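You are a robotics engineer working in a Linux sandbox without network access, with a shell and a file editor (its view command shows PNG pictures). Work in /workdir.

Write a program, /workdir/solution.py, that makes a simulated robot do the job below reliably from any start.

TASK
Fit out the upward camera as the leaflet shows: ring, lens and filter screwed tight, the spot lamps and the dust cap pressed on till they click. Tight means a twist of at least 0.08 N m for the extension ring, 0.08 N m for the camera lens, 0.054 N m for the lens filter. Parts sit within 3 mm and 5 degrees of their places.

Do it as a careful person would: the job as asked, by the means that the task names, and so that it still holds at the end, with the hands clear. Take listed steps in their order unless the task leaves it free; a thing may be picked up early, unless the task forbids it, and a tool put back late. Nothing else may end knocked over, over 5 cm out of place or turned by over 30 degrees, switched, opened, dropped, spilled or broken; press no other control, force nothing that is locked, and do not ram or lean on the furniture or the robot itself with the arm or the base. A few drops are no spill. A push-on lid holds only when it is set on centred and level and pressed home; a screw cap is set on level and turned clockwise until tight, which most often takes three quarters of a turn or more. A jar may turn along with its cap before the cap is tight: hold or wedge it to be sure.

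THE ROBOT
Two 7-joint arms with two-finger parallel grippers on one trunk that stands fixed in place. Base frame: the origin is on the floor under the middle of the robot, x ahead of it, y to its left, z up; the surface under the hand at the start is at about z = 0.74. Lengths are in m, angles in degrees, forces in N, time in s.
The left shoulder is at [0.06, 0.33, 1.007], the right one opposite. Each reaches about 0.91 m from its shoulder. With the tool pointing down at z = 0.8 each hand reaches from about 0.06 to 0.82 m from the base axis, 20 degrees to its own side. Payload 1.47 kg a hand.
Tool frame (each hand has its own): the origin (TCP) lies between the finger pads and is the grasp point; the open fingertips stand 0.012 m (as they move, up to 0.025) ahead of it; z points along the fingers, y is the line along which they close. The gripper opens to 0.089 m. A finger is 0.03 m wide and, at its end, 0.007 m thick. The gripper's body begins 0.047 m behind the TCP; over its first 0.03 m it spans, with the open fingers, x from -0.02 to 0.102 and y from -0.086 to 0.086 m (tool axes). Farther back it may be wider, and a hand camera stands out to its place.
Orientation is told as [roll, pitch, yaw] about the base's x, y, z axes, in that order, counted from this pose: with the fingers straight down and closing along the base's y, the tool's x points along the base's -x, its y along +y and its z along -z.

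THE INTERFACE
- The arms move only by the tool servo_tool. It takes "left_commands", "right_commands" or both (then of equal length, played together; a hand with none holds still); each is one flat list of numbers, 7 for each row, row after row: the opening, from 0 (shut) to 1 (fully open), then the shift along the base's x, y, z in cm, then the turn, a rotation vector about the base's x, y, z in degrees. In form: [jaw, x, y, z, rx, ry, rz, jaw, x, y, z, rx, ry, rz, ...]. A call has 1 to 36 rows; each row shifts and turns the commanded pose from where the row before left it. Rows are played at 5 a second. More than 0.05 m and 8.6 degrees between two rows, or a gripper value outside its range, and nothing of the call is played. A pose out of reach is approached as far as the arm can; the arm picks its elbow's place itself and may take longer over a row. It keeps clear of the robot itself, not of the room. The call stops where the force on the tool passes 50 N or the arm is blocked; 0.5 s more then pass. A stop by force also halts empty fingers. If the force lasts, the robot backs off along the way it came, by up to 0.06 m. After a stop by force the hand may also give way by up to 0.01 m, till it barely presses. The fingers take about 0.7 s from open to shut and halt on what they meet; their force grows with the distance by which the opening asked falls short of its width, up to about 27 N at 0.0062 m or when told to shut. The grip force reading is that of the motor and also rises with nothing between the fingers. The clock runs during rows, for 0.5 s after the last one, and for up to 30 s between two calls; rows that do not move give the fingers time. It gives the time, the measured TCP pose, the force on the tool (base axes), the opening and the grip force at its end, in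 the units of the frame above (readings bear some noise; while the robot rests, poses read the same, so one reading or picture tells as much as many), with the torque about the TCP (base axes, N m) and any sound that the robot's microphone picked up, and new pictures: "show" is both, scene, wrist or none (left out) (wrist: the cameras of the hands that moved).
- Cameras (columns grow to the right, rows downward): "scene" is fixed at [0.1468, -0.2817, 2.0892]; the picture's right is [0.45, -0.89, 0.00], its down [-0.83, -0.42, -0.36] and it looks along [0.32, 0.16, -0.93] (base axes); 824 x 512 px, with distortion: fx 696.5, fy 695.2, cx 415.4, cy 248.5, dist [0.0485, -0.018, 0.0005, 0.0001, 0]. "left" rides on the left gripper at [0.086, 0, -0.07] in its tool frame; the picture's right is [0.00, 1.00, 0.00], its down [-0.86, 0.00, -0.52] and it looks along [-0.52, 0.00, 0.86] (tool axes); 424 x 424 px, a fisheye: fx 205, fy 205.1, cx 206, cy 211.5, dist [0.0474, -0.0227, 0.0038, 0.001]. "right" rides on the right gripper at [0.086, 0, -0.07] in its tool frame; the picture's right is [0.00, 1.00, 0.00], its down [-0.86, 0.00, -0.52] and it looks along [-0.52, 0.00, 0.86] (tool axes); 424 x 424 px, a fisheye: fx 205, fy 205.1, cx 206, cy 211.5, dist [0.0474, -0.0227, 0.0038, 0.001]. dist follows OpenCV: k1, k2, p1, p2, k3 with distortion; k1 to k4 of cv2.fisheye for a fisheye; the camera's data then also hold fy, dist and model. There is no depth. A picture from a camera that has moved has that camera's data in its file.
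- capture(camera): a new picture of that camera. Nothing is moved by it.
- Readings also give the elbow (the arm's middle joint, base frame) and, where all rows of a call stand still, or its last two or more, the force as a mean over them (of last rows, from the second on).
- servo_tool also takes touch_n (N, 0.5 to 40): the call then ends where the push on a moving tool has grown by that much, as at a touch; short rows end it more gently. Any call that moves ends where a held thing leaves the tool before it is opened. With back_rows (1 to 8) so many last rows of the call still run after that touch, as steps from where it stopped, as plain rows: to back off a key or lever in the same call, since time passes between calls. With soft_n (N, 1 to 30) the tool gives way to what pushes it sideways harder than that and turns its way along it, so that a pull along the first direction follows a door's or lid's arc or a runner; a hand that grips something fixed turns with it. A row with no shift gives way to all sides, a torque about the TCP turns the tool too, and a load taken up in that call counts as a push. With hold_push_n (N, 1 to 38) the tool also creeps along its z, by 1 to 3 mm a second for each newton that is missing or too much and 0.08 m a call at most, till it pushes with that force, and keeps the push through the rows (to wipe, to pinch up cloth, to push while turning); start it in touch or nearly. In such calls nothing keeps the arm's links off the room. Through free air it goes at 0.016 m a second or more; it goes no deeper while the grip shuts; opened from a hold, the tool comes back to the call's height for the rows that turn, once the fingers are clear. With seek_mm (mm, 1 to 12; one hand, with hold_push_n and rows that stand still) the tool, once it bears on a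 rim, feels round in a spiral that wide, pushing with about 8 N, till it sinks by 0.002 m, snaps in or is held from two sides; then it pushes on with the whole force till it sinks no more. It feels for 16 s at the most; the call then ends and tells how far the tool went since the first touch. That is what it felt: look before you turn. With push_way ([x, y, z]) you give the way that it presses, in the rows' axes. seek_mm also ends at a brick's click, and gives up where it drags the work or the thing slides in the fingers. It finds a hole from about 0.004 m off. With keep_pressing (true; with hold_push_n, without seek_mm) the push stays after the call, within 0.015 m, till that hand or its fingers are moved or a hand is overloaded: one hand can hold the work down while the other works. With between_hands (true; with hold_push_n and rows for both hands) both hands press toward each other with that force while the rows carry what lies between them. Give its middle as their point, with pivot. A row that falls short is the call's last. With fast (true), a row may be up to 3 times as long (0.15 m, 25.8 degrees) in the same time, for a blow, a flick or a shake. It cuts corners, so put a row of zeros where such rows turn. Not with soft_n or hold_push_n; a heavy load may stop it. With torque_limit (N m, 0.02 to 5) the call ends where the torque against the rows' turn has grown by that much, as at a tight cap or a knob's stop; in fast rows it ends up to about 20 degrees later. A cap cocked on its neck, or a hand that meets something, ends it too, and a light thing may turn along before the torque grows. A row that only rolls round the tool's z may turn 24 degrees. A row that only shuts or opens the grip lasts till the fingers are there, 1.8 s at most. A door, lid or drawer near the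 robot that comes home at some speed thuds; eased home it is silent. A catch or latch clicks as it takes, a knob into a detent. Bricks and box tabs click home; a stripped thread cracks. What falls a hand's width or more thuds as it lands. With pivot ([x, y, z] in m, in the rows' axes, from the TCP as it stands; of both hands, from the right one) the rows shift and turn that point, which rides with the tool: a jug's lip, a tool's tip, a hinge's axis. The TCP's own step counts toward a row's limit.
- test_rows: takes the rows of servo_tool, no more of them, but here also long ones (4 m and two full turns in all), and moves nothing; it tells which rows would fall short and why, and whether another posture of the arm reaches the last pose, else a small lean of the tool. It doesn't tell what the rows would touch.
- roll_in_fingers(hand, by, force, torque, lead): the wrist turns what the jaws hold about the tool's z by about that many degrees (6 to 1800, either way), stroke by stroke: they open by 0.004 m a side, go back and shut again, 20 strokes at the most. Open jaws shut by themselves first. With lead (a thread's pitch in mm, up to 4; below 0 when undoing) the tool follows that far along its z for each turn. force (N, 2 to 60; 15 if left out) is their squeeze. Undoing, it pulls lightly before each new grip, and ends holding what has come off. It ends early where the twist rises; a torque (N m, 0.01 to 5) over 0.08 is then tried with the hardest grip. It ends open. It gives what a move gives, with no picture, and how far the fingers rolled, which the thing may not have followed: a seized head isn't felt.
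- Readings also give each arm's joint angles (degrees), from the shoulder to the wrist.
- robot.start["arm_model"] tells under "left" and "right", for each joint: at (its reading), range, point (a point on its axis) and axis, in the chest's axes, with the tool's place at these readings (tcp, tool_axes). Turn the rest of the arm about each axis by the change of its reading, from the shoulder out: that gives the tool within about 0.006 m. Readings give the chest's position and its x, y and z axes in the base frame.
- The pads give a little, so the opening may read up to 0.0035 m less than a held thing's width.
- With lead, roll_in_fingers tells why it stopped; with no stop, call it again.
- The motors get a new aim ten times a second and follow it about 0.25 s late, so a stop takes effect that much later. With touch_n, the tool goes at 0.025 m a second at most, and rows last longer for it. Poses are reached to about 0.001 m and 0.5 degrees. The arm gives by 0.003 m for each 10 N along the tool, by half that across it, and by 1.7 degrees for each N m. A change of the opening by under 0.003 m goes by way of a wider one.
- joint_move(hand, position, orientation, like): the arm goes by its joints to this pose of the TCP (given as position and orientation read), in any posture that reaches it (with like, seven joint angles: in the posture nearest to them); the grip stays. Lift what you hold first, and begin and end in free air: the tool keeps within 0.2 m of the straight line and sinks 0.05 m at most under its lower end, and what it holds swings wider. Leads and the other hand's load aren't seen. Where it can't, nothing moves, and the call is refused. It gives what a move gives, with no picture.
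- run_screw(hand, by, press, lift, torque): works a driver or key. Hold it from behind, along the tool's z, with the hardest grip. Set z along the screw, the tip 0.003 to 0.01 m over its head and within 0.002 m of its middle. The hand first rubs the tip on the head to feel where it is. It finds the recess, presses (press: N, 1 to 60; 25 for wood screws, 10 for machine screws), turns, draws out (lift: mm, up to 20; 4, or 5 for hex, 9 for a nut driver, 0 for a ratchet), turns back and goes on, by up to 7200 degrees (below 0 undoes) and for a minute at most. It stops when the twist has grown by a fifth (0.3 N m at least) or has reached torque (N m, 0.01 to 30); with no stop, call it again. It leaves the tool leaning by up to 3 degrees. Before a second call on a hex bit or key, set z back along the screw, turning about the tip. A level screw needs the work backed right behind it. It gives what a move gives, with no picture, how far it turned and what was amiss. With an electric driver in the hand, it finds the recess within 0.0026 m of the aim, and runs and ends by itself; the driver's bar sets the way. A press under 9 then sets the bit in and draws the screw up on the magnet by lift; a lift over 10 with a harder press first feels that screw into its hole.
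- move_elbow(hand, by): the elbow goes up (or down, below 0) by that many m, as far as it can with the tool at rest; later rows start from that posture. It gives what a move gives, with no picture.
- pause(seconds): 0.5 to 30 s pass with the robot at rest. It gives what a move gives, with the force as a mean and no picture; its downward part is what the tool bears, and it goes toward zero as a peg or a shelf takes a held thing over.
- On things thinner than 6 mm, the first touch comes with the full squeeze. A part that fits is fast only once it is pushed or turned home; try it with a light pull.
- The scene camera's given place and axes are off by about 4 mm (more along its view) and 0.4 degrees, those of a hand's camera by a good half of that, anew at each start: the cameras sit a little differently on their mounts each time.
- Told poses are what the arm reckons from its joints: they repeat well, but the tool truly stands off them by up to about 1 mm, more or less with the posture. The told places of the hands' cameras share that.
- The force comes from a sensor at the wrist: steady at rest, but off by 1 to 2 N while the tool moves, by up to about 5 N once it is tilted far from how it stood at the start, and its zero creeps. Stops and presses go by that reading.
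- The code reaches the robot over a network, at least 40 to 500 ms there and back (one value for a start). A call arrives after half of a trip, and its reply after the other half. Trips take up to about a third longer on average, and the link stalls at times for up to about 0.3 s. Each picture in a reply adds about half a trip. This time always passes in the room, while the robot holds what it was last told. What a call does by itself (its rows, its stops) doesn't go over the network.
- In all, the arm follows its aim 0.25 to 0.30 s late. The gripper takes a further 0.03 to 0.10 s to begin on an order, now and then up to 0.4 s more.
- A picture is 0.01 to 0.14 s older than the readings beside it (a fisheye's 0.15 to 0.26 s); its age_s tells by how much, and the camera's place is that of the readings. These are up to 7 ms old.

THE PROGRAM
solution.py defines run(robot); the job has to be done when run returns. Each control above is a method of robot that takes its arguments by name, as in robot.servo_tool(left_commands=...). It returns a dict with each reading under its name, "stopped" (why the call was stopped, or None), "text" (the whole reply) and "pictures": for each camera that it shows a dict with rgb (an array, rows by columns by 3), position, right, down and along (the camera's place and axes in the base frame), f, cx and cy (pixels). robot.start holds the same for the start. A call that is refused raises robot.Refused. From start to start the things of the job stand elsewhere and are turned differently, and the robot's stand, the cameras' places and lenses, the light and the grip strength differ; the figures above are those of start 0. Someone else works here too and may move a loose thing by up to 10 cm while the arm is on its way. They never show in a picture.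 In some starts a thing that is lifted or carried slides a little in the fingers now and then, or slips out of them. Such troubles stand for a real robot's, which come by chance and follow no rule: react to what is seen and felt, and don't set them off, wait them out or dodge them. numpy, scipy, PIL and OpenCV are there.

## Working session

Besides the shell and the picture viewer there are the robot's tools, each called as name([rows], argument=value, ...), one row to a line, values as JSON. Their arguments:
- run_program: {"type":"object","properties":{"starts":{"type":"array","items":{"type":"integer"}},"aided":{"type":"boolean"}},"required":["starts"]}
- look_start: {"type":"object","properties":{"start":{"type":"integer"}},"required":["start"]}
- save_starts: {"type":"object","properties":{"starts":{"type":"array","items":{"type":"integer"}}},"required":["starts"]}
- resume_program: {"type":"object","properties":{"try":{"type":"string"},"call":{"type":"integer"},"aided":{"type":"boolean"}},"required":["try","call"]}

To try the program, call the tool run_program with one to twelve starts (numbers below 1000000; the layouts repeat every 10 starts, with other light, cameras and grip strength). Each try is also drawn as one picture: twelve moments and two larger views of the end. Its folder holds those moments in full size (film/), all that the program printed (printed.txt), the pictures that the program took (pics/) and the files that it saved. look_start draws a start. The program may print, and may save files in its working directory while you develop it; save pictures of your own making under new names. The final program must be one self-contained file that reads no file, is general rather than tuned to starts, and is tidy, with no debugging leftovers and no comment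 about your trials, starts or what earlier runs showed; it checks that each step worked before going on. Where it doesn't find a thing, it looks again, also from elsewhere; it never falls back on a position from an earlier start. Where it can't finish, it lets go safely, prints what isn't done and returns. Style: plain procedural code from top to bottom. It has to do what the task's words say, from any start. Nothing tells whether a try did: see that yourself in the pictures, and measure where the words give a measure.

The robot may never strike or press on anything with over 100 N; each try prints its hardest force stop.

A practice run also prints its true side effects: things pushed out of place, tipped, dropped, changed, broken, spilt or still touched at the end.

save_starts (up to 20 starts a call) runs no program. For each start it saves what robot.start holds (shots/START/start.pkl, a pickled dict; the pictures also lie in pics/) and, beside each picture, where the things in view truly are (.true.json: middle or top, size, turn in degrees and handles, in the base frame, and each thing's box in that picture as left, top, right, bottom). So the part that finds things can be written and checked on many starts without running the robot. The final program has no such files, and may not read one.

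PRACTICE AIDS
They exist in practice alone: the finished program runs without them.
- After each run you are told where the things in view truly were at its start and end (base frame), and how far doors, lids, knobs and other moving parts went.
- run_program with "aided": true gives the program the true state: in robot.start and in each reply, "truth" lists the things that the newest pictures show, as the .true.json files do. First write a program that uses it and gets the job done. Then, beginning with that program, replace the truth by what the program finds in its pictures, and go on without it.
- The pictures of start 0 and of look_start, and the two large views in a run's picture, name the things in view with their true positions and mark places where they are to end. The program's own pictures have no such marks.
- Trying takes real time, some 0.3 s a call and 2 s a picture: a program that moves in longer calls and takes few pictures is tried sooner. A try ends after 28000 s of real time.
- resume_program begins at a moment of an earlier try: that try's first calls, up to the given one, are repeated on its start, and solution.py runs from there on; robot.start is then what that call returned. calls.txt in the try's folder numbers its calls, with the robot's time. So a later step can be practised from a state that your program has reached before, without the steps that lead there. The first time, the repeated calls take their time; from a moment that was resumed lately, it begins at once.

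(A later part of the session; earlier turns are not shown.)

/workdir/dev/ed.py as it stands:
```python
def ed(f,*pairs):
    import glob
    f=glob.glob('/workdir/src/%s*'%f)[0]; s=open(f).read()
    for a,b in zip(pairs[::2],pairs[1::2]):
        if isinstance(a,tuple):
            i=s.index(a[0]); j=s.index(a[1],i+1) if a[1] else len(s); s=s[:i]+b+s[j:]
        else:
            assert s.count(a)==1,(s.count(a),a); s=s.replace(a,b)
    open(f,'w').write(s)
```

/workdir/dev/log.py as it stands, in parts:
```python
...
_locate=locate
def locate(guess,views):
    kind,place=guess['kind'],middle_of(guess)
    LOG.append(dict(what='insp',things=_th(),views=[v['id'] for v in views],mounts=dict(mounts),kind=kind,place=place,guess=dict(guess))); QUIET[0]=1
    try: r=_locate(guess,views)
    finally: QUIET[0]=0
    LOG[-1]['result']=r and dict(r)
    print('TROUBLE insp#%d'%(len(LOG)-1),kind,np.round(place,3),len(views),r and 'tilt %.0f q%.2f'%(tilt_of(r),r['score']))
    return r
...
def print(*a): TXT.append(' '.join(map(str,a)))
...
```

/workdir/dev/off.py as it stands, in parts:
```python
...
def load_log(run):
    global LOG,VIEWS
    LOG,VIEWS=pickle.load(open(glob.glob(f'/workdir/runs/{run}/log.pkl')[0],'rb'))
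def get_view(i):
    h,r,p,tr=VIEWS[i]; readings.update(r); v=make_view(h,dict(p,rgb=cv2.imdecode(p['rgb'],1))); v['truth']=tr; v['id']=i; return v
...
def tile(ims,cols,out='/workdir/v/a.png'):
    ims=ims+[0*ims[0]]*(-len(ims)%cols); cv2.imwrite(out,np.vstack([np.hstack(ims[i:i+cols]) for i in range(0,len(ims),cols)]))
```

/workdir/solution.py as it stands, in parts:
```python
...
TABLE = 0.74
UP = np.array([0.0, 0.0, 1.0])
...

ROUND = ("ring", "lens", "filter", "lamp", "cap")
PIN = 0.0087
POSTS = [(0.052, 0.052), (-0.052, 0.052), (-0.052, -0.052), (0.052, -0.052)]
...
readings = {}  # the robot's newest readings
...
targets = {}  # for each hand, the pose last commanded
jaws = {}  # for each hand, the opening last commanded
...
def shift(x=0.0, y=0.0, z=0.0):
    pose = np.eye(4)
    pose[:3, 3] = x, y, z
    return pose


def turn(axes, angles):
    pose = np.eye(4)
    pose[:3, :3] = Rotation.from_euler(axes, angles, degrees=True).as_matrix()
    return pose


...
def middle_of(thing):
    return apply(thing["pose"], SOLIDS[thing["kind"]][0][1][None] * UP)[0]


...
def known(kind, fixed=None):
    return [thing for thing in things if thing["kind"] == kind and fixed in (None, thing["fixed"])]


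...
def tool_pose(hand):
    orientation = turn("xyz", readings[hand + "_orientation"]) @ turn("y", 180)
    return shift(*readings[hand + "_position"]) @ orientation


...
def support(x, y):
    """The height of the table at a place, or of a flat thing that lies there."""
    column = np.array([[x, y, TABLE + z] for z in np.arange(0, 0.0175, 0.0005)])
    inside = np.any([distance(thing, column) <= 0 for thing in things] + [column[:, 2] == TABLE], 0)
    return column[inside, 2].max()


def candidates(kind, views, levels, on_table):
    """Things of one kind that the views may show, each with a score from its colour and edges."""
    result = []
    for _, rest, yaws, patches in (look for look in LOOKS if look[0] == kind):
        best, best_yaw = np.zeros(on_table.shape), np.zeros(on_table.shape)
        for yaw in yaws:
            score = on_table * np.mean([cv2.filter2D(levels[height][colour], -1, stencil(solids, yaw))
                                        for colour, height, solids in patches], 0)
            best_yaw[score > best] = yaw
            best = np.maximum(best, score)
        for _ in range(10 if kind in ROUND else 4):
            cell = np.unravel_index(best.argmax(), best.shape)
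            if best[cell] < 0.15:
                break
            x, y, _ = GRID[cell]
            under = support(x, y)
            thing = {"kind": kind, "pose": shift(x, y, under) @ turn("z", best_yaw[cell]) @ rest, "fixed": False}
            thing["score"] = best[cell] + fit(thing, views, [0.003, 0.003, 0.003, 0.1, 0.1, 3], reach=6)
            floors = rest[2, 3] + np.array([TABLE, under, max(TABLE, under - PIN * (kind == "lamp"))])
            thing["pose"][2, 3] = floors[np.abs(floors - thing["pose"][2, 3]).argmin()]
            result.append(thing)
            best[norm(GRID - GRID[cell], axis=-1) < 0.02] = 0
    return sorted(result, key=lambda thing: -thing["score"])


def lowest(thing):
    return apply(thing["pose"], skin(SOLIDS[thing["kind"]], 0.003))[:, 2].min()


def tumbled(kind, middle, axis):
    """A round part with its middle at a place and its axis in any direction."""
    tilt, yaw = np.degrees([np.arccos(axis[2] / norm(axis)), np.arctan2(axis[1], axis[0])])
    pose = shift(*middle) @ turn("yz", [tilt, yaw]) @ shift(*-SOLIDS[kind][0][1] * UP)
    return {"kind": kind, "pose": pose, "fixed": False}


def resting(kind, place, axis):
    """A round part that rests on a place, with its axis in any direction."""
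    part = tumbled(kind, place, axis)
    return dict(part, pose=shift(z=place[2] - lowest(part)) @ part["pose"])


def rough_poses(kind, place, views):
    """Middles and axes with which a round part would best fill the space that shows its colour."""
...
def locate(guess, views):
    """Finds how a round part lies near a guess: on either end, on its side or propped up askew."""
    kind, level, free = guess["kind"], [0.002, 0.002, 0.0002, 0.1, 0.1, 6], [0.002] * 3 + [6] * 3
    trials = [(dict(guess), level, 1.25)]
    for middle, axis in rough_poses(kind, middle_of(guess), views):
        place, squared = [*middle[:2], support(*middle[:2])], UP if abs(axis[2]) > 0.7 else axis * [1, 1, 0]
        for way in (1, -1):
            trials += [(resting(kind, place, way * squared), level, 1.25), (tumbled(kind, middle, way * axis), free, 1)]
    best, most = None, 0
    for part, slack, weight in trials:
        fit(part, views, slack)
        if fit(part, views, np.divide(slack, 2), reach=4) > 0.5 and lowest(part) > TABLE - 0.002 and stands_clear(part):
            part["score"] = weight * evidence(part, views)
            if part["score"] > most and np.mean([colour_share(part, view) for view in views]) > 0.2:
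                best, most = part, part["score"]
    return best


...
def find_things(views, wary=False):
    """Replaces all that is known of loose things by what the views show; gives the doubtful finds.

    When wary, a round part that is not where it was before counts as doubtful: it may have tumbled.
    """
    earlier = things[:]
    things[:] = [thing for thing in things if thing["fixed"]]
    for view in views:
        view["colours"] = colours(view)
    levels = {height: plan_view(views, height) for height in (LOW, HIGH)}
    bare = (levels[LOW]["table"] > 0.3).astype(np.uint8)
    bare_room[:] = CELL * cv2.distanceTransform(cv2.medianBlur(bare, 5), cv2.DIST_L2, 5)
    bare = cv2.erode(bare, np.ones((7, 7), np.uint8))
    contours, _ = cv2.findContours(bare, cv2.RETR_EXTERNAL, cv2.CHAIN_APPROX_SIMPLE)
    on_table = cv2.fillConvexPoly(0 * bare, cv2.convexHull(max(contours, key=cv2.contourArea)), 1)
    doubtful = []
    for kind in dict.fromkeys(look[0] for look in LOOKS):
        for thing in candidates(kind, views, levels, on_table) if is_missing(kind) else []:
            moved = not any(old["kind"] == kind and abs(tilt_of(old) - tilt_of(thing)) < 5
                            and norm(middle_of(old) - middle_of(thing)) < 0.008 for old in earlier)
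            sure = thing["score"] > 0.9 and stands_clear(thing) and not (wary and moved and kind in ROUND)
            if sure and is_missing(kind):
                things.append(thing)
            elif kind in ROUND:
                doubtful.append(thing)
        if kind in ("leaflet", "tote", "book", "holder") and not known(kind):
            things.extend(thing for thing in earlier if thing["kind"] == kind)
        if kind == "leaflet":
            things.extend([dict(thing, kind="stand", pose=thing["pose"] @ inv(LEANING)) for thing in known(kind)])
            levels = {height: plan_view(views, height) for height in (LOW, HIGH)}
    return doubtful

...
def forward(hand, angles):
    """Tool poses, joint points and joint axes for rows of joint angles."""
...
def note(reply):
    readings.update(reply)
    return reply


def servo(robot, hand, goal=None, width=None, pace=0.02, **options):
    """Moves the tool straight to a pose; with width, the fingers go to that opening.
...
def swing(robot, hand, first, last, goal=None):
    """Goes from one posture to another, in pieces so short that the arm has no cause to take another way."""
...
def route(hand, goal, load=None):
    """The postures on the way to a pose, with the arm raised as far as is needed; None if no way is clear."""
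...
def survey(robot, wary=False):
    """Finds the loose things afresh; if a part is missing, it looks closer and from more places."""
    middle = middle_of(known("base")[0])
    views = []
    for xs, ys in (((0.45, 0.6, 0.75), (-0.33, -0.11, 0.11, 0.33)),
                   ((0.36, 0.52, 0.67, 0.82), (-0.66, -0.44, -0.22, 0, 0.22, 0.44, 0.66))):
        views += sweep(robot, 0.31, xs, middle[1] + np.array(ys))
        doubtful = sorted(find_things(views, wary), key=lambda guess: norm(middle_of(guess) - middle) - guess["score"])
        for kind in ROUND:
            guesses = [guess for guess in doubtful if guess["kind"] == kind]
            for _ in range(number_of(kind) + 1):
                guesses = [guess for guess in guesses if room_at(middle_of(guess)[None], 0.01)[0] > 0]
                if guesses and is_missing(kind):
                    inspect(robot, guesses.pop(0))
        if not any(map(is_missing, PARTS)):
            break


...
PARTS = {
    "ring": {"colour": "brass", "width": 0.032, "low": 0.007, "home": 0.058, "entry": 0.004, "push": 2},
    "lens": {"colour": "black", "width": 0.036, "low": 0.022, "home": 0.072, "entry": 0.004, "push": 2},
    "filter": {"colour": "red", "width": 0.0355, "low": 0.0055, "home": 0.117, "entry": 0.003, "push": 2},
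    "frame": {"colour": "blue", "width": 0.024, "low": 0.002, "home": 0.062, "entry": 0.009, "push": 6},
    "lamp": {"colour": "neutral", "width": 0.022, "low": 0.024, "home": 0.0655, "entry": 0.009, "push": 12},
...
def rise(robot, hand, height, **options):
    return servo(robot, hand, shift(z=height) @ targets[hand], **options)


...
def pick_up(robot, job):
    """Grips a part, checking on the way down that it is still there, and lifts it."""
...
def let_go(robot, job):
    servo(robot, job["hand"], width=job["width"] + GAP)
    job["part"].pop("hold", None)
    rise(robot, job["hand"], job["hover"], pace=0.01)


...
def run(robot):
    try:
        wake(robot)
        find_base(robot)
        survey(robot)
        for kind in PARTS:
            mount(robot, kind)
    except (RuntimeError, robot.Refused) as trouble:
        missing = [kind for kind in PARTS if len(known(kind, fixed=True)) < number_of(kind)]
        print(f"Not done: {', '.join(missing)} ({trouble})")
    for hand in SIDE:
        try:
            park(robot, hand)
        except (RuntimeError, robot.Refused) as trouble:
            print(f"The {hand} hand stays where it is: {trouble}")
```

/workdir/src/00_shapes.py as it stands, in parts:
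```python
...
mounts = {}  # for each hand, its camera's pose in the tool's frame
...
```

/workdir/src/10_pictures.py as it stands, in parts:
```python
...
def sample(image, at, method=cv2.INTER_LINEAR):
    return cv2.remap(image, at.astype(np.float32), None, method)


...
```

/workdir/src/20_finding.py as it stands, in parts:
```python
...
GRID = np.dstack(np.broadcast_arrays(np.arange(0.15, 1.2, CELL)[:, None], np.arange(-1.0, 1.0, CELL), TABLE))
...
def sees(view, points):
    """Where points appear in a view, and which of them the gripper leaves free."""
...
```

View /workdir/runs/030_start107/film.png

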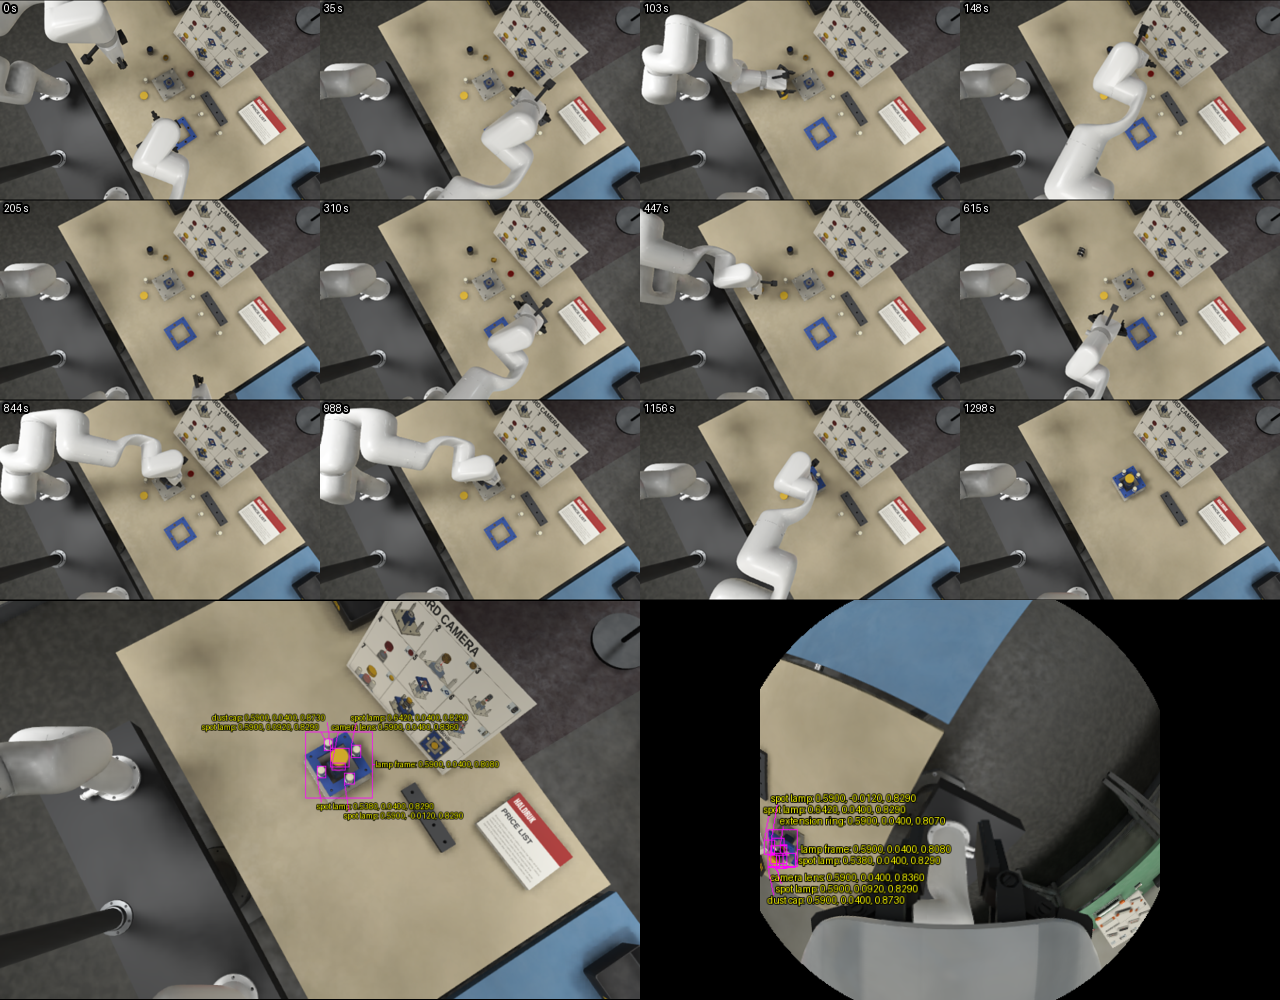

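```bash
cd /workdir && python - <<'E'
import glob,cv2,numpy as np
ims=[]
for s in range(100,110):
    f=sorted(glob.glob(f'runs/030_start{s}/pics/*.png'),key=lambda p:int(p.split('/')[-1].split('_')[0]))
    print(s,len(f),f[-1].split('/')[-1])
    for k in (-6,-1):
        i=cv2.resize(cv2.imread(f[k])[40:300,80:340],(300,300)); cv2.putText(i,f'{s} {k}',(4,16),0,.55,(255,0,255),2); ims.append(i)
ims=ims[0::2]+ims[1::2]
cv2.imwrite('v/a.png',np.vstack([np.hstack(ims[i:i+5]) for i in range(0,20,5)]))
E
```

```text
100 77 565_left.png
101 86 587_right.png
102 77 564_left.png
103 78 546_right.png
104 100 660_left.png
105 82 595_left.png
106 82 589_right.png
107 123 781_left.png
108 87 602_left.png
109 100 690_left.png
```

View /workdir/v/a.png

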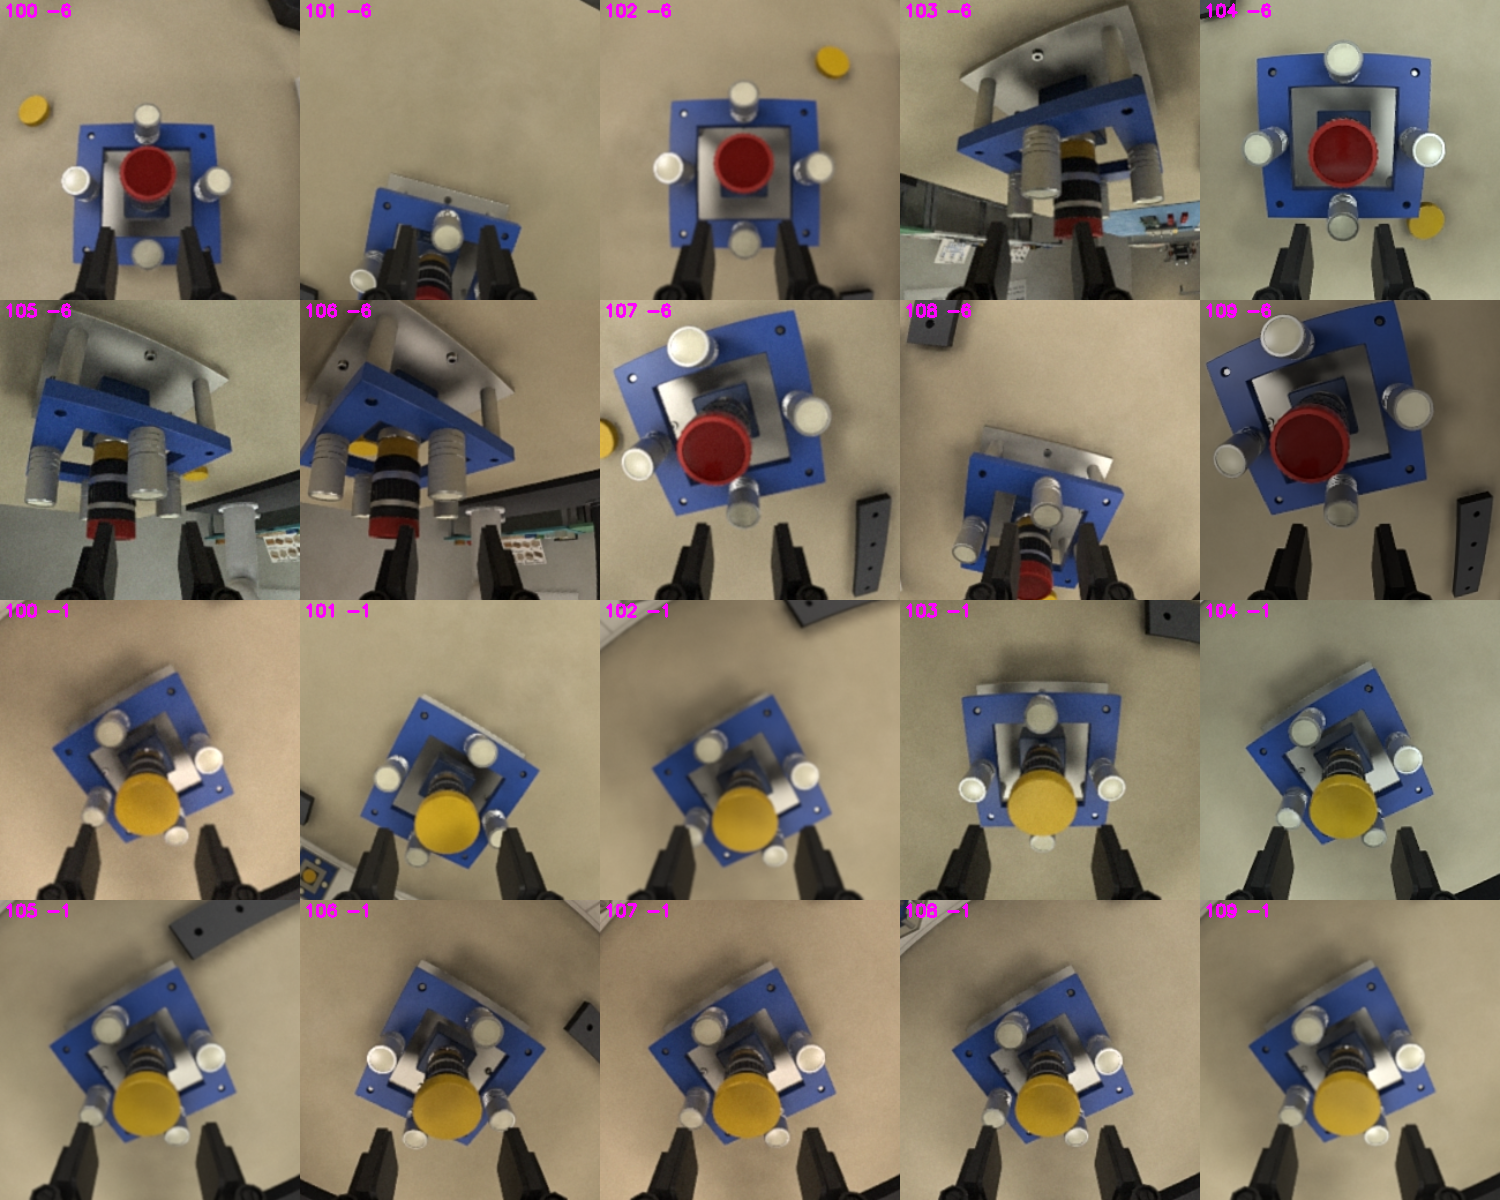

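```bash
cd /workdir && cp solution.py final_v1.py && rm -rf src_v1 && cp -r src src_v1 && python - <<'E'
exec(open('dev/ed.py').read())
ed('20',('def locate(','    best, most = None'),'''def likely_poses(guess, views):
    """The ways in which a part may rest near a guess: those square to the table and those propped up askew."""
    kind, place = guess["kind"], middle_of(guess)
    square, askew = [dict(guess)], []
    if kind == "frame":
        for tilt in (4, 9, 15, 22):
            for yaw in range(0, 360, 45):
                pose = shift(*place) @ turn("zyz", [-yaw, tilt, yaw]) @ shift(*-place) @ guess["pose"]
                askew.append(dict(guess, pose=shift(z=TABLE - lowest(dict(guess, pose=pose))) @ pose))
        return square, askew
    for middle, axis in rough_poses(kind, place, views):
        below, squared = [*middle[:2], support(*middle[:2])], UP if abs(axis[2]) > 0.7 else axis * [1, 1, 0]
        square += [resting(kind, below, way * squared) for way in (1, -1)]
        askew += [tumbled(kind, middle, way * axis) for way in (1, -1)]
    return square, askew


def locate(guess, views):
    """Finds how a part lies near a guess: on either end, on its side or askew; None if it is not there."""
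    square, askew = likely_poses(guess, views)
    trials = [(part, [0.002, 0.002, 0.0002, 0.1, 0.1, 6], 1.25) for part in square]
    trials += [(part, [0.002, 0.002, 0.002, 6, 6, 6], 1) for part in askew]
''',
'not (wary and moved and kind in ROUND)','not (wary and moved and kind in PARTS)',
'elif kind in ROUND:','elif kind in PARTS:',
'range(10 if kind in ROUND else 4)','range(10 if kind in PARTS else 4)',
'When wary, a round part that','When wary, a part that')
ed('40','for kind in ROUND:','for kind in PARTS:')
ed('00','''ROUND = ("ring", "lens", "filter", "lamp", "cap")
''','')
E
grep -n ROUND src/*.py
cat > dev/r11.py <<'E'
_carry=carry_out; _left={'frame':3,'lamp':2}; _mount=mount
def mount(robot,kind):
    if kind in _left: _mount(robot,kind)
def carry_out(robot,job):
    kind=job['part']['kind']; h=job['hand']
    if not _left.get(kind) or not job['mounting']: return _carry(robot,job)
    _left[kind]-=1; rng=np.random.default_rng(int(readings['t']*10))
    pick_up(robot,job)
    st=route(h,shift(z=job['hover'])@job['seat']@job['grip'],job['part']); P=np.vstack([np.linspace(a,b,20) for a,b in zip(st,st[1:])]); T=forward(h,P)[0]@job['part']['hold']
    ok=np.nonzero(norm(T[:,:2,3]-known('base')[0]['pose'][:2,3],axis=1)>(.125 if kind=='frame' else .08))[0]
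    n=int(rng.uniform(.4,1)*ok.max()) if len(ok) else 0
    way=st[:n//20+1]+[P[n]]
    for a,b in zip(way,way[1:]): swing(robot,h,a,b)
    servo(robot,h,width=job['width']+.008)
    raise RuntimeError('dev release')
def back_out(robot,job,_b=back_out):
    if readings[job['hand']+'_finger_force']<10: let_go(robot,job)
    else: _b(robot,job)
E
cat src/*.py dev/r11.py dev/log.py > solution.py; python -c "exec(open('solution.py').read())"
```

```text
(no output)
```

run_program(starts=[70,71,72,74,77,78], aided=true)

```text
start 70: the program ran to its end; ended at 2628 s after 1252 calls; force stops 0; side effects: none; picture: runs/031_start70/film.png
truly, at the start (base frame, m): lamp frame middle [0.462, -0.18, 0.746], turned -20.0 degrees; extension ring middle [0.742, -0.029, 0.749], turned -44.0 degrees; camera lens middle [0.689, 0.286, 0.764], turned 95.0 degrees; lens filter middle [0.6, -0.071, 0.747], turned -26.0 degrees; spot lamp middle [0.707, 0.101, 0.763], turned -127.0 degrees; spot lamp middle [0.609, -0.128, 0.763], turned -30.0 degrees; spot lamp middle [0.608, -0.267, 0.763], turned 162.0 degrees; spot lamp middle [0.885, -0.24, 0.763], turned -51.0 degrees; dust cap middle [0.436, 0.166, 0.746], turned 111.0 degrees; lamp holder middle [0.73, -0.2, 0.748], turned -90.0 degrees
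truly, at the end (base frame, m): lamp frame middle [0.59, 0.04, 0.808], turned -90.0 degrees; extension ring middle [0.742, -0.029, 0.749], turned -44.0 degrees; camera lens middle [0.689, 0.286, 0.764], turned 95.0 degrees; lens filter middle [0.619, -0.06, 0.747], turned -31.0 degrees; spot lamp middle [0.642, 0.04, 0.829], turned -82.0 degrees; spot lamp middle [0.59, 0.092, 0.829], turned -156.0 degrees; spot lamp middle [0.538, 0.04, 0.829], turned -171.0 degrees; spot lamp middle [0.59, -0.012, 0.829], turned -51.0 degrees; dust cap middle [0.436, 0.166, 0.746], turned 111.0 degrees
The frame needs another attempt: dev release
TROUBLE insp#8 frame [ 0.498 -0.14   0.746] 6 tilt 0 q923.12
The frame needs another attempt: dev release
TROUBLE insp#13 filter [ 0.942 -0.298  0.765] 6 None
TROUBLE insp#14 filter [ 0.968 -0.461  0.764] 6 None
TROUBLE insp#15 frame [ 0.565 -0.106  0.746] 6 tilt 8 q736.96
TROUBLE insp#16 lamp [ 0.634 -0.163  0.751] 6 tilt 90 q125.37
TROUBLE insp#18 filter [ 0.943 -0.326  0.764] 6 None
TROUBLE insp#19 filter [ 0.942 -0.296  0.764] 6 None
TROUBLE insp#20 frame [ 0.565 -0.106  0.746] 6 tilt 8 q732.69
The frame needs another attempt: dev release
TROUBLE insp#25 filter [ 0.942 -0.29   0.765] 6 None
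TROUBLE insp#26 filter [ 0.942 -0.326  0.764] 6 None
TROUBLE insp#27 frame [ 0.579 -0.089  0.746] 6 tilt 8 q728.40
TROUBLE insp#28 lamp [ 0.681 -0.201  0.751] 6 tilt 90 q191.58
TROUBLE insp#30 filter [ 0.942 -0.296  0.764] 6 None
TROUBLE insp#31 filter [ 0.943 -0.325  0.764] 6 None
TROUBLE insp#32 frame [ 0.58  -0.09   0.746] 6 tilt 8 q725.60
The lamp needs another attempt: dev release
The lamp needs another attempt: dev release
TROUBLE insp#49 filter [ 0.619 -0.061  0.749] 6 tilt 0 q318.20
TROUBLE insp#50 lamp [ 0.543 -0.203  0.751] 6 tilt 90 q177.02
TROUBLE insp#51 lamp [0.778 0.154 0.751] 6 tilt 90 q160.13
The lamp needs another attempt: the right hand was stopped: stopped in row 11 (right hand): the held thing left the tool; the commanded pose is now the measured
TROUBLE insp#83 lamp [ 0.67  -0.209  0.751] 6 tilt 90 q182.31
END t 2627.4 cpu 746

start 71: the program ran to its end; ended at 2472 s after 1246 calls; force stops 0; side effects: none; picture: runs/031_start71/film.png
truly, at the start (base frame, m): lamp frame middle [0.705, 0.318, 0.746], turned 9.0 degrees; extension ring middle [0.711, -0.209, 0.749], turned 107.0 degrees; camera lens middle [0.635, -0.242, 0.764], turned 127.0 degrees; lens filter middle [0.566, 0.009, 0.747], turned 143.0 degrees; spot lamp middle [0.693, -0.105, 0.763], turned -86.0 degrees; spot lamp middle [0.713, 0.13, 0.763], turned -51.0 degrees; spot lamp middle [0.68, 0.191, 0.763], turned 77.0 degrees; spot lamp middle [0.561, 0.112, 0.763], turned 54.0 degrees; dust cap middle [0.726, -0.39, 0.746], turned -1.0 degrees; leaflet middle [0.416, -0.018, 0.873], turned 88.0 degrees; black antistatic tote middle [0.39, -0.42, 0.767], turned 87.0 degrees; lamp holder middle [0.57, 0.25, 0.748], turned 90.0 degrees; price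 list book middle [0.39, 0.43, 0.748], turned 94.0 degrees
truly, at the end (base frame, m): lamp frame middle [0.71, 0.011, 0.808], turned 0.0 degrees; extension ring middle [0.711, -0.209, 0.749], turned 107.0 degrees; camera lens middle [0.635, -0.242, 0.764], turned 127.0 degrees; lens filter middle [0.566, 0.009, 0.747], turned 143.0 degrees; spot lamp middle [0.667, -0.144, 0.763], turned 5.0 degrees; spot lamp middle [0.762, 0.011, 0.829], turned 78.0 degrees; spot lamp middle [0.622, 0.236, 0.751], turned 121.0 degrees; spot lamp middle [0.658, 0.011, 0.829], turned -78.0 degrees; dust cap middle [0.726, -0.39, 0.746], turned -1.0 degrees; black antistatic tote middle [0.39, -0.42, 0.767], turned 87.0 degrees; price list book middle [0.39, 0.43, 0.748], turned 94.0 degrees
The frame needs another attempt: dev release
TROUBLE insp#8 frame [0.728 0.161 0.746] 6 tilt 0 q1000.27
TROUBLE insp#9 lamp [0.618 0.234 0.751] 6 tilt 90 q211.61
TROUBLE insp#10 lamp [0.598 0.125 0.751] 6 tilt 87 q135.33
The frame needs another attempt: dev release
TROUBLE insp#15 frame [0.746 0.159 0.746] 6 tilt 0 q977.39
The frame needs another attempt: dev release
TROUBLE insp#20 frame [0.738 0.17  0.746] 6 tilt 0 q972.75
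The lamp needs another attempt: dev release
TROUBLE insp#34 lamp [ 0.608 -0.095  0.751] 6 tilt 90 q125.59
TROUBLE insp#35 lamp [0.588 0.126 0.751] 6 tilt 90 q175.45
The lamp needs another attempt: dev release
TROUBLE insp#40 lamp [0.513 0.009 0.768] 6 None
TROUBLE insp#41 lamp [0.645 0.047 0.768] 6 None
TROUBLE insp#42 lamp [ 0.518 -0.013  0.768] 6 None
TROUBLE insp#43 lamp [0.645 0.011 0.768] 6 tilt 90 q8.06
TROUBLE set_on failed lamp 1370.7
TROUBLE set_on failed lamp 1390.2
The lamp needs another attempt: the lamp does not go onto its seat
TROUBLE insp#60 lamp [ 0.61  -0.096  0.751] 6 tilt 90 q129.33
TROUBLE insp#61 lamp [0.645 0.047 0.768] 6 None
TROUBLE insp#62 lamp [0.512 0.007 0.768] 6 tilt 95 q86.40
TROUBLE aside lamp left 180 0.047 [-1.  0.  0.] 1686.7
TROUBLE insp#89 lamp [0.513 0.009 0.768] 6 None
TROUBLE insp#90 lamp [0.645 0.047 0.768] 6 None
TROUBLE insp#91 lamp [ 0.514 -0.045  0.768] 6 None
TROUBLE insp#92 lamp [0.647 0.011 0.768] 6 None
TROUBLE insp#93 lamp [ 0.518 -0.019  0.768] 6 None
TROUBLE insp#95 lamp [0.513 0.008 0.768] 6 None
TROUBLE insp#96 lamp [0.387 0.433 0.784] 6 None
TROUBLE insp#97 lamp [0.392 0.342 0.783] 6 None
TROUBLE insp#98 lamp [0.384 0.41  0.783] 6 None
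TROUBLE insp#99 lamp [0.464 0.328 0.768] 6 None
Not done: ring, lens, filter, lamp, cap (no loose lamp can be gripped)
END t 2472.1 cpu 723

start 72: the program ran to its end; ended at 1791 s after 963 calls; force stops 0; side effects: none; picture: runs/031_start72/film.png
truly, at the start (base frame, m): lamp frame middle [0.616, -0.308, 0.746], turned -178.0 degrees; extension ring middle [0.679, 0.122, 0.749], turned 92.0 degrees; camera lens middle [0.673, 0.264, 0.764], turned 58.0 degrees; lens filter middle [0.62, 0.132, 0.747], turned -74.0 degrees; spot lamp middle [0.749, 0.067, 0.763], turned 153.0 degrees; spot lamp middle [0.714, -0.271, 0.763], turned -116.0 degrees; spot lamp middle [0.669, -0.118, 0.763], turned -92.0 degrees; spot lamp middle [0.807, -0.031, 0.763], turned -147.0 degrees; dust cap middle [0.753, 0.138, 0.746], turned -49.0 degrees
truly, at the end (base frame, m): lamp frame middle [0.64, -0.01, 0.808], turned 90.0 degrees; extension ring middle [0.5, -0.15, 0.749], turned 77.0 degrees; camera lens middle [0.673, 0.264, 0.764], turned 58.0 degrees; lens filter middle [0.62, 0.132, 0.747], turned -74.0 degrees; spot lamp middle [0.692, -0.01, 0.829], turned -170.0 degrees; spot lamp middle [0.728, -0.321, 0.751], turned -150.0 degrees; spot lamp middle [0.64, -0.062, 0.829], turned -37.0 degrees; spot lamp middle [0.835, -0.073, 0.751], turned -142.0 degrees; dust cap middle [0.451, 0.0, 0.746], turned -79.0 degrees
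  return _methods._mean(a, axis=axis, dtype=dtype,
  ret = ret.dtype.type(ret / rcount)
  ret = um.true_divide(
The frame needs another attempt: dev release
TROUBLE insp#8 frame [ 0.649 -0.269  0.746] 6 tilt 0 q935.02
TROUBLE insp#9 lamp [ 0.729 -0.325  0.751] 6 tilt 90 q134.34
The frame needs another attempt: dev release
TROUBLE insp#14 frame [ 0.685 -0.174  0.746] 6 tilt 0 q964.47
TROUBLE insp#15 lamp [0.886 0.119 0.776] 6 None
TROUBLE insp#16 lamp [ 0.741 -0.309  0.751] 6 tilt 91 q59.69
The frame needs another attempt: dev release
TROUBLE insp#21 frame [ 0.72  -0.163  0.746] 6 tilt 3 q760.20
TROUBLE insp#22 lamp [0.885 0.118 0.776] 6 None
TROUBLE insp#23 lamp [ 0.867 -0.016  0.768] 6 None
TROUBLE insp#24 lamp [ 0.977 -0.342  0.783] 6 None
TROUBLE insp#25 lamp [ 0.742 -0.305  0.751] 6 tilt 90 q55.39
The lamp needs another attempt: dev release
TROUBLE insp#39 lamp [ 0.838 -0.076  0.751] 6 tilt 90 q181.58
TROUBLE insp#40 lamp [ 0.693 -0.124  0.751] 6 tilt 90 q156.13
TROUBLE insp#41 lamp [0.702 0.106 0.751] 6 tilt 90 q127.67
The lamp needs another attempt: dev release
TROUBLE insp#46 lamp [ 0.732 -0.141  0.751] 6 tilt 90 q138.51
TROUBLE aside cap left 10 0.044 [0. 0. 1.] 1506.5
TROUBLE aside ring left 30 0.032 [0. 0. 1.] 1579.3
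Not done: ring, lens, filter, lamp, cap (no loose lamp can be gripped)
END t 1790.7 cpu 598

start 74: the program ran to its end; ended at 1353 s after 692 calls; force stops 0; side effects: none; picture: runs/031_start74/film.png
truly, at the start (base frame, m): lamp frame middle [0.539, -0.153, 0.746], turned -102.0 degrees; extension ring middle [0.637, 0.336, 0.749], turned 177.0 degrees; camera lens middle [0.619, 0.267, 0.764], turned -138.0 degrees; lens filter middle [0.757, 0.268, 0.747], turned 36.0 degrees; spot lamp middle [0.753, 0.084, 0.763], turned 41.0 degrees; spot lamp middle [0.715, 0.187, 0.763], turned 76.0 degrees; spot lamp middle [0.725, -0.199, 0.763], turned -95.0 degrees; spot lamp middle [0.713, -0.019, 0.763], turned 35.0 degrees; dust cap middle [0.543, 0.19, 0.746], turned -126.0 degrees
truly, at the end (base frame, m): lamp frame middle [0.64, 0.09, 0.808], turned -90.0 degrees; extension ring middle [0.637, 0.336, 0.749], turned 177.0 degrees; camera lens middle [0.619, 0.267, 0.764], turned -138.0 degrees; lens filter middle [0.757, 0.268, 0.747], turned 36.0 degrees; spot lamp middle [0.64, 0.038, 0.829], turned 59.0 degrees; spot lamp middle [0.64, 0.142, 0.829], turned 63.0 degrees; spot lamp middle [0.588, 0.09, 0.829], turned -89.0 degrees; spot lamp middle [0.692, 0.09, 0.829], turned 48.0 degrees; dust cap middle [0.543, 0.19, 0.746], turned -126.0 degrees
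The frame needs another attempt: dev release
TROUBLE insp#8 frame [ 0.576 -0.094  0.746] 6 tilt 0 q788.87
The frame needs another attempt: dev release
TROUBLE insp#13 frame [ 0.599 -0.063  0.746] 6 tilt 0 q756.21
The frame needs another attempt: dev release
TROUBLE insp#18 frame [ 0.613 -0.093  0.746] 6 tilt 0 q742.74
The lamp needs another attempt: dev release
TROUBLE insp#32 lamp [ 0.678 -0.055  0.768] 6 tilt 0 q127.62
The lamp needs another attempt: dev release
TROUBLE insp#37 lamp [ 0.673 -0.026  0.768] 6 tilt 0 q137.95
END t 1353.0 cpu 405

start 77: the program ran to its end; ended at 2779 s after 1614 calls; force stops 0; side effects: none; picture: runs/031_start77/film.png
truly, at the start (base frame, m): lamp frame middle [0.504, -0.218, 0.746], turned 2.0 degrees; extension ring middle [0.657, 0.181, 0.749], turned -65.0 degrees; camera lens middle [0.6, 0.256, 0.764], turned -18.0 degrees; lens filter middle [0.728, 0.028, 0.747], turned -118.0 degrees; spot lamp middle [0.492, 0.12, 0.763], turned -47.0 degrees; spot lamp middle [0.676, -0.319, 0.763], turned 178.0 degrees; spot lamp middle [0.661, -0.089, 0.763], turned -124.0 degrees; spot lamp middle [0.649, -0.189, 0.763], turned -100.0 degrees; dust cap middle [0.441, 0.056, 0.746], turned 98.0 degrees
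truly, at the end (base frame, m): lamp frame middle [0.59, 0.04, 0.808], turned 0.0 degrees; extension ring middle [0.657, 0.181, 0.749], turned -65.0 degrees; camera lens middle [0.6, 0.256, 0.764], turned -18.0 degrees; lens filter middle [0.728, 0.028, 0.747], turned -118.0 degrees; spot lamp middle [0.642, 0.04, 0.829], turned -112.0 degrees; spot lamp middle [0.59, -0.012, 0.829], turned 178.0 degrees; spot lamp middle [0.538, 0.04, 0.829], turned -160.0 degrees; spot lamp middle [0.59, 0.092, 0.829], turned -57.0 degrees; dust cap middle [0.441, 0.056, 0.746], turned 98.0 degrees
y/_core/fromnumeric.py:3860: RuntimeWarning: Mean of empty slice.
  return _methods._mean(a, axis=axis, dtype=dtype,
  ret = um.true_divide(
  ret = ret.dtype.type(ret / rcount)
The frame needs another attempt: dev release
TROUBLE insp#8 frame [ 0.58  -0.113  0.746] 6 tilt 0 q856.42
The frame needs another attempt: dev release
TROUBLE insp#13 frame [ 0.611 -0.091  0.746] 6 tilt 11 q743.51
TROUBLE insp#14 lamp [ 0.934 -0.295  0.784] 6 None
TROUBLE insp#15 lamp [ 0.981 -0.116  0.768] 5 None
TROUBLE insp#16 lamp [ 0.984 -0.324  0.768] 6 None
TROUBLE insp#17 lamp [ 0.977 -0.347  0.775] 6 None
TROUBLE insp#18 lamp [0.846 0.446 0.768] 6 None
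TROUBLE insp#20 frame [ 0.611 -0.091  0.746] 6 tilt 11 q759.49
TROUBLE insp#21 lamp [0.791 0.229 0.768] 6 None
TROUBLE insp#22 lamp [0.637 0.209 0.751] 6 None
TROUBLE insp#23 lamp [0.648 0.213 0.751] 6 None
TROUBLE insp#24 lamp [0.69  0.192 0.751] 6 None
TROUBLE insp#25 lamp [0.625 0.183 0.751] 6 None
The frame needs another attempt: dev release
TROUBLE insp#30 frame [ 0.607 -0.095  0.746] 6 tilt 11 q721.02
TROUBLE insp#31 lamp [0.541 0.04  0.774] 6 None
TROUBLE insp#32 lamp [ 0.935 -0.286  0.784] 6 None
TROUBLE insp#33 lamp [ 0.906 -0.287  0.775] 6 None
TROUBLE insp#34 lamp [ 0.975 -0.345  0.783] 6 None
TROUBLE insp#35 lamp [ 0.985 -0.317  0.768] 6 None
TROUBLE insp#37 frame [ 0.607 -0.095  0.746] 6 tilt 11 q730.87
TROUBLE insp#38 lamp [0.543 0.046 0.774] 6 None
TROUBLE insp#39 lamp [0.659 0.157 0.751] 6 None
TROUBLE insp#40 lamp [0.799 0.23  0.768] 6 None
TROUBLE insp#41 lamp [0.649 0.214 0.751] 6 None
TROUBLE insp#42 lamp [0.624 0.197 0.751] 6 None
The lamp needs another attempt: dev release
TROUBLE insp#56 lamp [ 0.654 -0.056  0.751] 6 tilt 90 q170.21
TROUBLE insp#57 lamp [0.484 0.122 0.751] 6 tilt 90 q146.98
The lamp needs another attempt: dev release
TROUBLE insp#62 lamp [ 0.615 -0.065  0.768] 6 tilt 0 q177.07
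TROUBLE aside lamp right -100 0.022 [-1.  0.  0.] 2458.2
TROUBLE aside lamp right -90 0.022 [-1.  0.  0.] 2557.2
The lamp needs another attempt: the lamp did not stay where it was put
TROUBLE insp#105 lamp [ 0.449 -0.094  0.751] 6 tilt 90 q164.16
END t 2779.2 cpu 886

start 78: the program ran to its end; ended at 1731 s after 925 calls; force stops 0; side effects: none; picture: runs/031_start78/film.png
truly, at the start (base frame, m): lamp frame middle [0.538, -0.253, 0.746], turned -74.0 degrees; extension ring middle [0.68, 0.13, 0.749], turned 88.0 degrees; camera lens middle [0.641, 0.201, 0.764], turned 170.0 degrees; lens filter middle [0.721, 0.061, 0.747], turned 176.0 degrees; spot lamp middle [0.732, 0.177, 0.763], turned 144.0 degrees; spot lamp middle [0.581, -0.088, 0.763], turned -14.0 degrees; spot lamp middle [0.662, -0.129, 0.763], turned 157.0 degrees; spot lamp middle [0.516, -0.092, 0.763], turned -114.0 degrees; dust cap middle [0.529, 0.227, 0.746], turned 43.0 degrees; lamp holder middle [0.73, -0.2, 0.748], turned -90.0 degrees
truly, at the end (base frame, m): lamp frame middle [0.59, 0.04, 0.808], turned -90.0 degrees; extension ring middle [0.671, 0.132, 0.749], turned 94.0 degrees; camera lens middle [0.641, 0.201, 0.764], turned 170.0 degrees; lens filter middle [0.721, 0.061, 0.747], turned 176.0 degrees; spot lamp middle [0.59, 0.092, 0.829], turned 55.0 degrees; spot lamp middle [0.538, 0.04, 0.829], turned -142.0 degrees; spot lamp middle [0.689, -0.149, 0.751], turned 10.0 degrees; spot lamp middle [0.642, 0.04, 0.829], turned -157.0 degrees; dust cap middle [0.529, 0.227, 0.746], turned 43.0 degrees
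The frame needs another attempt: dev release
TROUBLE insp#8 frame [ 0.578 -0.144  0.746] 6 tilt 0 q907.97
TROUBLE insp#9 lamp [ 0.486 -0.033  0.751] 6 tilt 90 q189.07
TROUBLE insp#10 lamp [ 0.535 -0.06   0.751] 6 tilt 90 q141.09
TROUBLE aside lamp right 55 0.022 [-1.  0.  0.] 496.2
TROUBLE aside lamp left -90 0.022 [-1.  0.  0.] 548.8
The frame needs another attempt: dev release
TROUBLE insp#29 frame [ 0.582 -0.135  0.746] 6 tilt 0 q926.11
TROUBLE insp#30 lamp [ 0.674 -0.157  0.751] 6 tilt 90 q132.19
The frame needs another attempt: dev release
TROUBLE insp#35 frame [ 0.633 -0.118  0.746] 6 tilt 9 q700.72
TROUBLE insp#36 lamp [0.411 0.079 0.768] 6 tilt 90 q49.81
The lamp needs another attempt: dev release
TROUBLE insp#50 ring [0.671 0.132 0.751] 6 tilt 0 q351.19
TROUBLE insp#51 lamp [ 0.689 -0.154  0.751] 6 tilt 90 q178.77
TROUBLE insp#52 lamp [0.753 0.205 0.751] 6 tilt 90 q171.33
The lamp needs another attempt: dev release
TROUBLE insp#57 lamp [ 0.624 -0.116  0.751] 6 tilt 90 q179.29
Not done: ring, lens, filter, lamp, cap (no loose lamp can be gripped)
END t 1730.9 cpu 581
```

```bash
cd /workdir && grep -B22 -m1 "lamp does not go" runs/031_start71/log.txt | cut -c1-110; cat > dev/t20.py <<'E'
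exec(open('dev/off.py').read())
ims=[]
for run in ('031_start72','031_start77','028_start63'):
    load_log(run); N=[]; R={'left':[],'right':[]}
    for e in LOG:
        if e['what']=='find': mounts.update(e['mounts'])
    for i in range(len(VIEWS)):
        v=get_view(i); image=np.log(v['smooth']+7); at,seen=sees(v,GRID[60:280:4,::4]); t=sample(image,at)[seen]; n0=len(t)
        t=t[(t[:,1]>4.3)&(t[:,0]-t[:,2]>.1)]; n1=len(t)
        for w in (.1,.05):
            if len(t): k=t[:,2]-t[:,0]; t=t[np.abs(k-np.median(k))<w]
        if len(t)<40: print(run,i,n0,n1,len(t)); ims.append(cv2.resize(v['rgb'][:,:,::-1],(250,250)))
        else: R[v['hand']].append(np.median(t,0))
    for h in R: a=np.array(R[h]); print(run,h,len(a),a.mean(0),a.std(0),(a[:,2]-a[:,0]).std())
tile(ims[:6],6)
E
python dev/t20.py
```

```text
TROUBLE insp#41 lamp [0.645 0.047 0.768] 6 None
TROUBLE insp#42 lamp [ 0.518 -0.013  0.768] 6 None
TROUBLE insp#43 lamp [0.645 0.011 0.768] 6 tilt 90 q8.06
 lamp right -45 0.022 [-0. -0.  1.] 1301.2
  fit#44 t1334 r lamp q0.75 d [ 0.5 -0.5 -0.1] [-0.  -0.  -1.7]
  fit#45 t1338 r lamp q0.55 d [-0.4 -0.6 -0. ] [0.  0.  0.5]
  fit#46 t1355 r lamp q0.44 d [-0.   0.3 -0.1] [ 0.1  0.  -0. ]
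  fit#47 t1355 r lamp q0.74 d [ 0.   3.5 -0.1] [ 0.3  0.  -0. ]
  fit#48 t1355 r frame q0.85 d [ 1.4 -0.4  0.5] [-0.  -0.  -0.2]
  fit#49 t1359 r lamp q0.81 d [-0.   0.1  0.1] [-0.  0.  0.]
  fit#50 t1359 r lamp q0.80 d [-0.1  0.1 -0. ] [-1.3  0.   0. ]
  fit#51 t1359 r frame q0.78 d [ 0.  -0.2  0.1] [-0.  -0.  -0.1]
  press False [1.6 2.2 8.2] [-2.9, -1.0, 13.9]
TROUBLE set_on failed lamp 1370.7
  fit#52 t1376 r lamp q0.73 d [0.  0.  0.3] [-0.  0. -0.]
  fit#53 t1376 r lamp q0.74 d [-0.  -0.8  0.1] [-2.9  0.  -0. ]
  fit#54 t1376 r frame q0.79 d [-0.2 -0.1  0. ] [-0. -0.  0.]
  fit#55 t1379 r lamp q0.72 d [0.  0.  0.1] [-0.  0. -0.]
  fit#56 t1379 r lamp q0.74 d [-0.  -1.1 -0.1] [-3.2  0.  -0. ]
  fit#57 t1379 r frame q0.81 d [ 0.4 -0.  -0.4] [-0. -0. -0.]
  press False [1.6 1.9 9. ] [-2.5, -0.5, 13.5]
TROUBLE set_on failed lamp 1390.2
The lamp needs another attempt: the lamp does not go onto its seat
031_start72 114 29 29 29
031_start72 116 0 0 0
031_start72 left 81 [5.0246 4.9387 4.7198] [0.0713 0.074  0.0786] 0.00896537
031_start72 right 124 [5.1137 5.0291 4.8224] [0.0687 0.07   0.0731] 0.0060648513
031_start77 76 40 29 28
031_start77 77 4 4 0
031_start77 79 0 0 0
031_start77 80 25 21 15
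031_start77 81 41 41 39
031_start77 83 20 17 15
031_start77 85 0 0 0
031_start77 86 48 32 26
031_start77 189 41 25 19
031_start77 191 0 0 0
031_start77 192 56 38 28
031_start77 194 40 29 27
031_start77 195 3 3 2
031_start77 197 0 0 0
031_start77 198 20 19 11
031_start77 left 160 [5.0667 4.9522 4.7158] [0.065  0.0685 0.0709] 0.00798406
031_start77 right 175 [5.0647 4.9814 4.7637] [0.0516 0.0529 0.0572] 0.012723846
028_start63 left 23 [5.1016 5.0457 4.8538] [0.0506 0.0506 0.0526] 0.0058880784
028_start63 right 328 [5.1743 5.0781 4.863 ] [0.0722 0.0692 0.0653] 0.022103587
```

View /workdir/v/a.png

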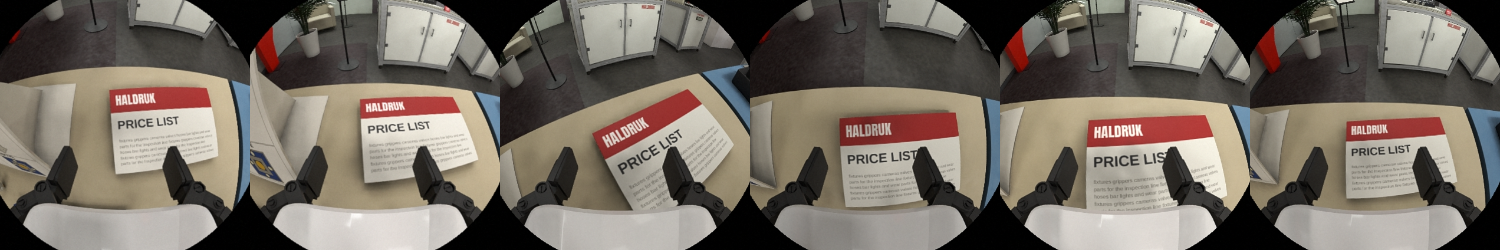

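```bash
cd /workdir && grep " 13[5-7][0-9]\.[0-9] s" runs/031_start71/calls.txt | paste -s; cat src/*.py > solution.py; cat >> solution.py <<'E'
def run(robot):
    note(robot.start); hand='right'; targets[hand]=tool_pose(hand); jaws[hand]=0; p=tool_pose(hand)
    def show(r): print(r['t'],((tool_pose(hand)-p)[:3,3]*1000).round(1),r[hand+'_ft_force'],r['stopped'],[l for l in r['text'].split('\n') if not l.startswith(('left','right','chest','t:'))])
    show(readings)
    show(rise(robot,hand,0.003,pace=0.002))
    show(servo(robot,hand,hold_push_n=12,seek_mm=8,push_way=[0,0,-1]))
    show(servo(robot,hand,width=.033)); show(rise(robot,hand,.05,pace=.01))
E
```

```text
675 1351.4 s joint_move	676 1353.8 s joint_move	677 1355.0 s pause	678 1355.3 s capture	679 1358.0 s servo_tool	680 1359.2 s pause	681 1359.5 s capture	682 1361.1 s servo_tool	683 1363.7 s servo_tool	684 1365.1 s servo_tool	685 1366.5 s servo_tool	686 1367.9 s servo_tool	687 1369.3 s servo_tool	688 1370.7 s servo_tool	689 1374.7 s servo_tool	690 1376.0 s pause	691 1376.2 s capture	692 1377.6 s servo_tool	693 1378.9 s pause	694 1379.1 s capture
```

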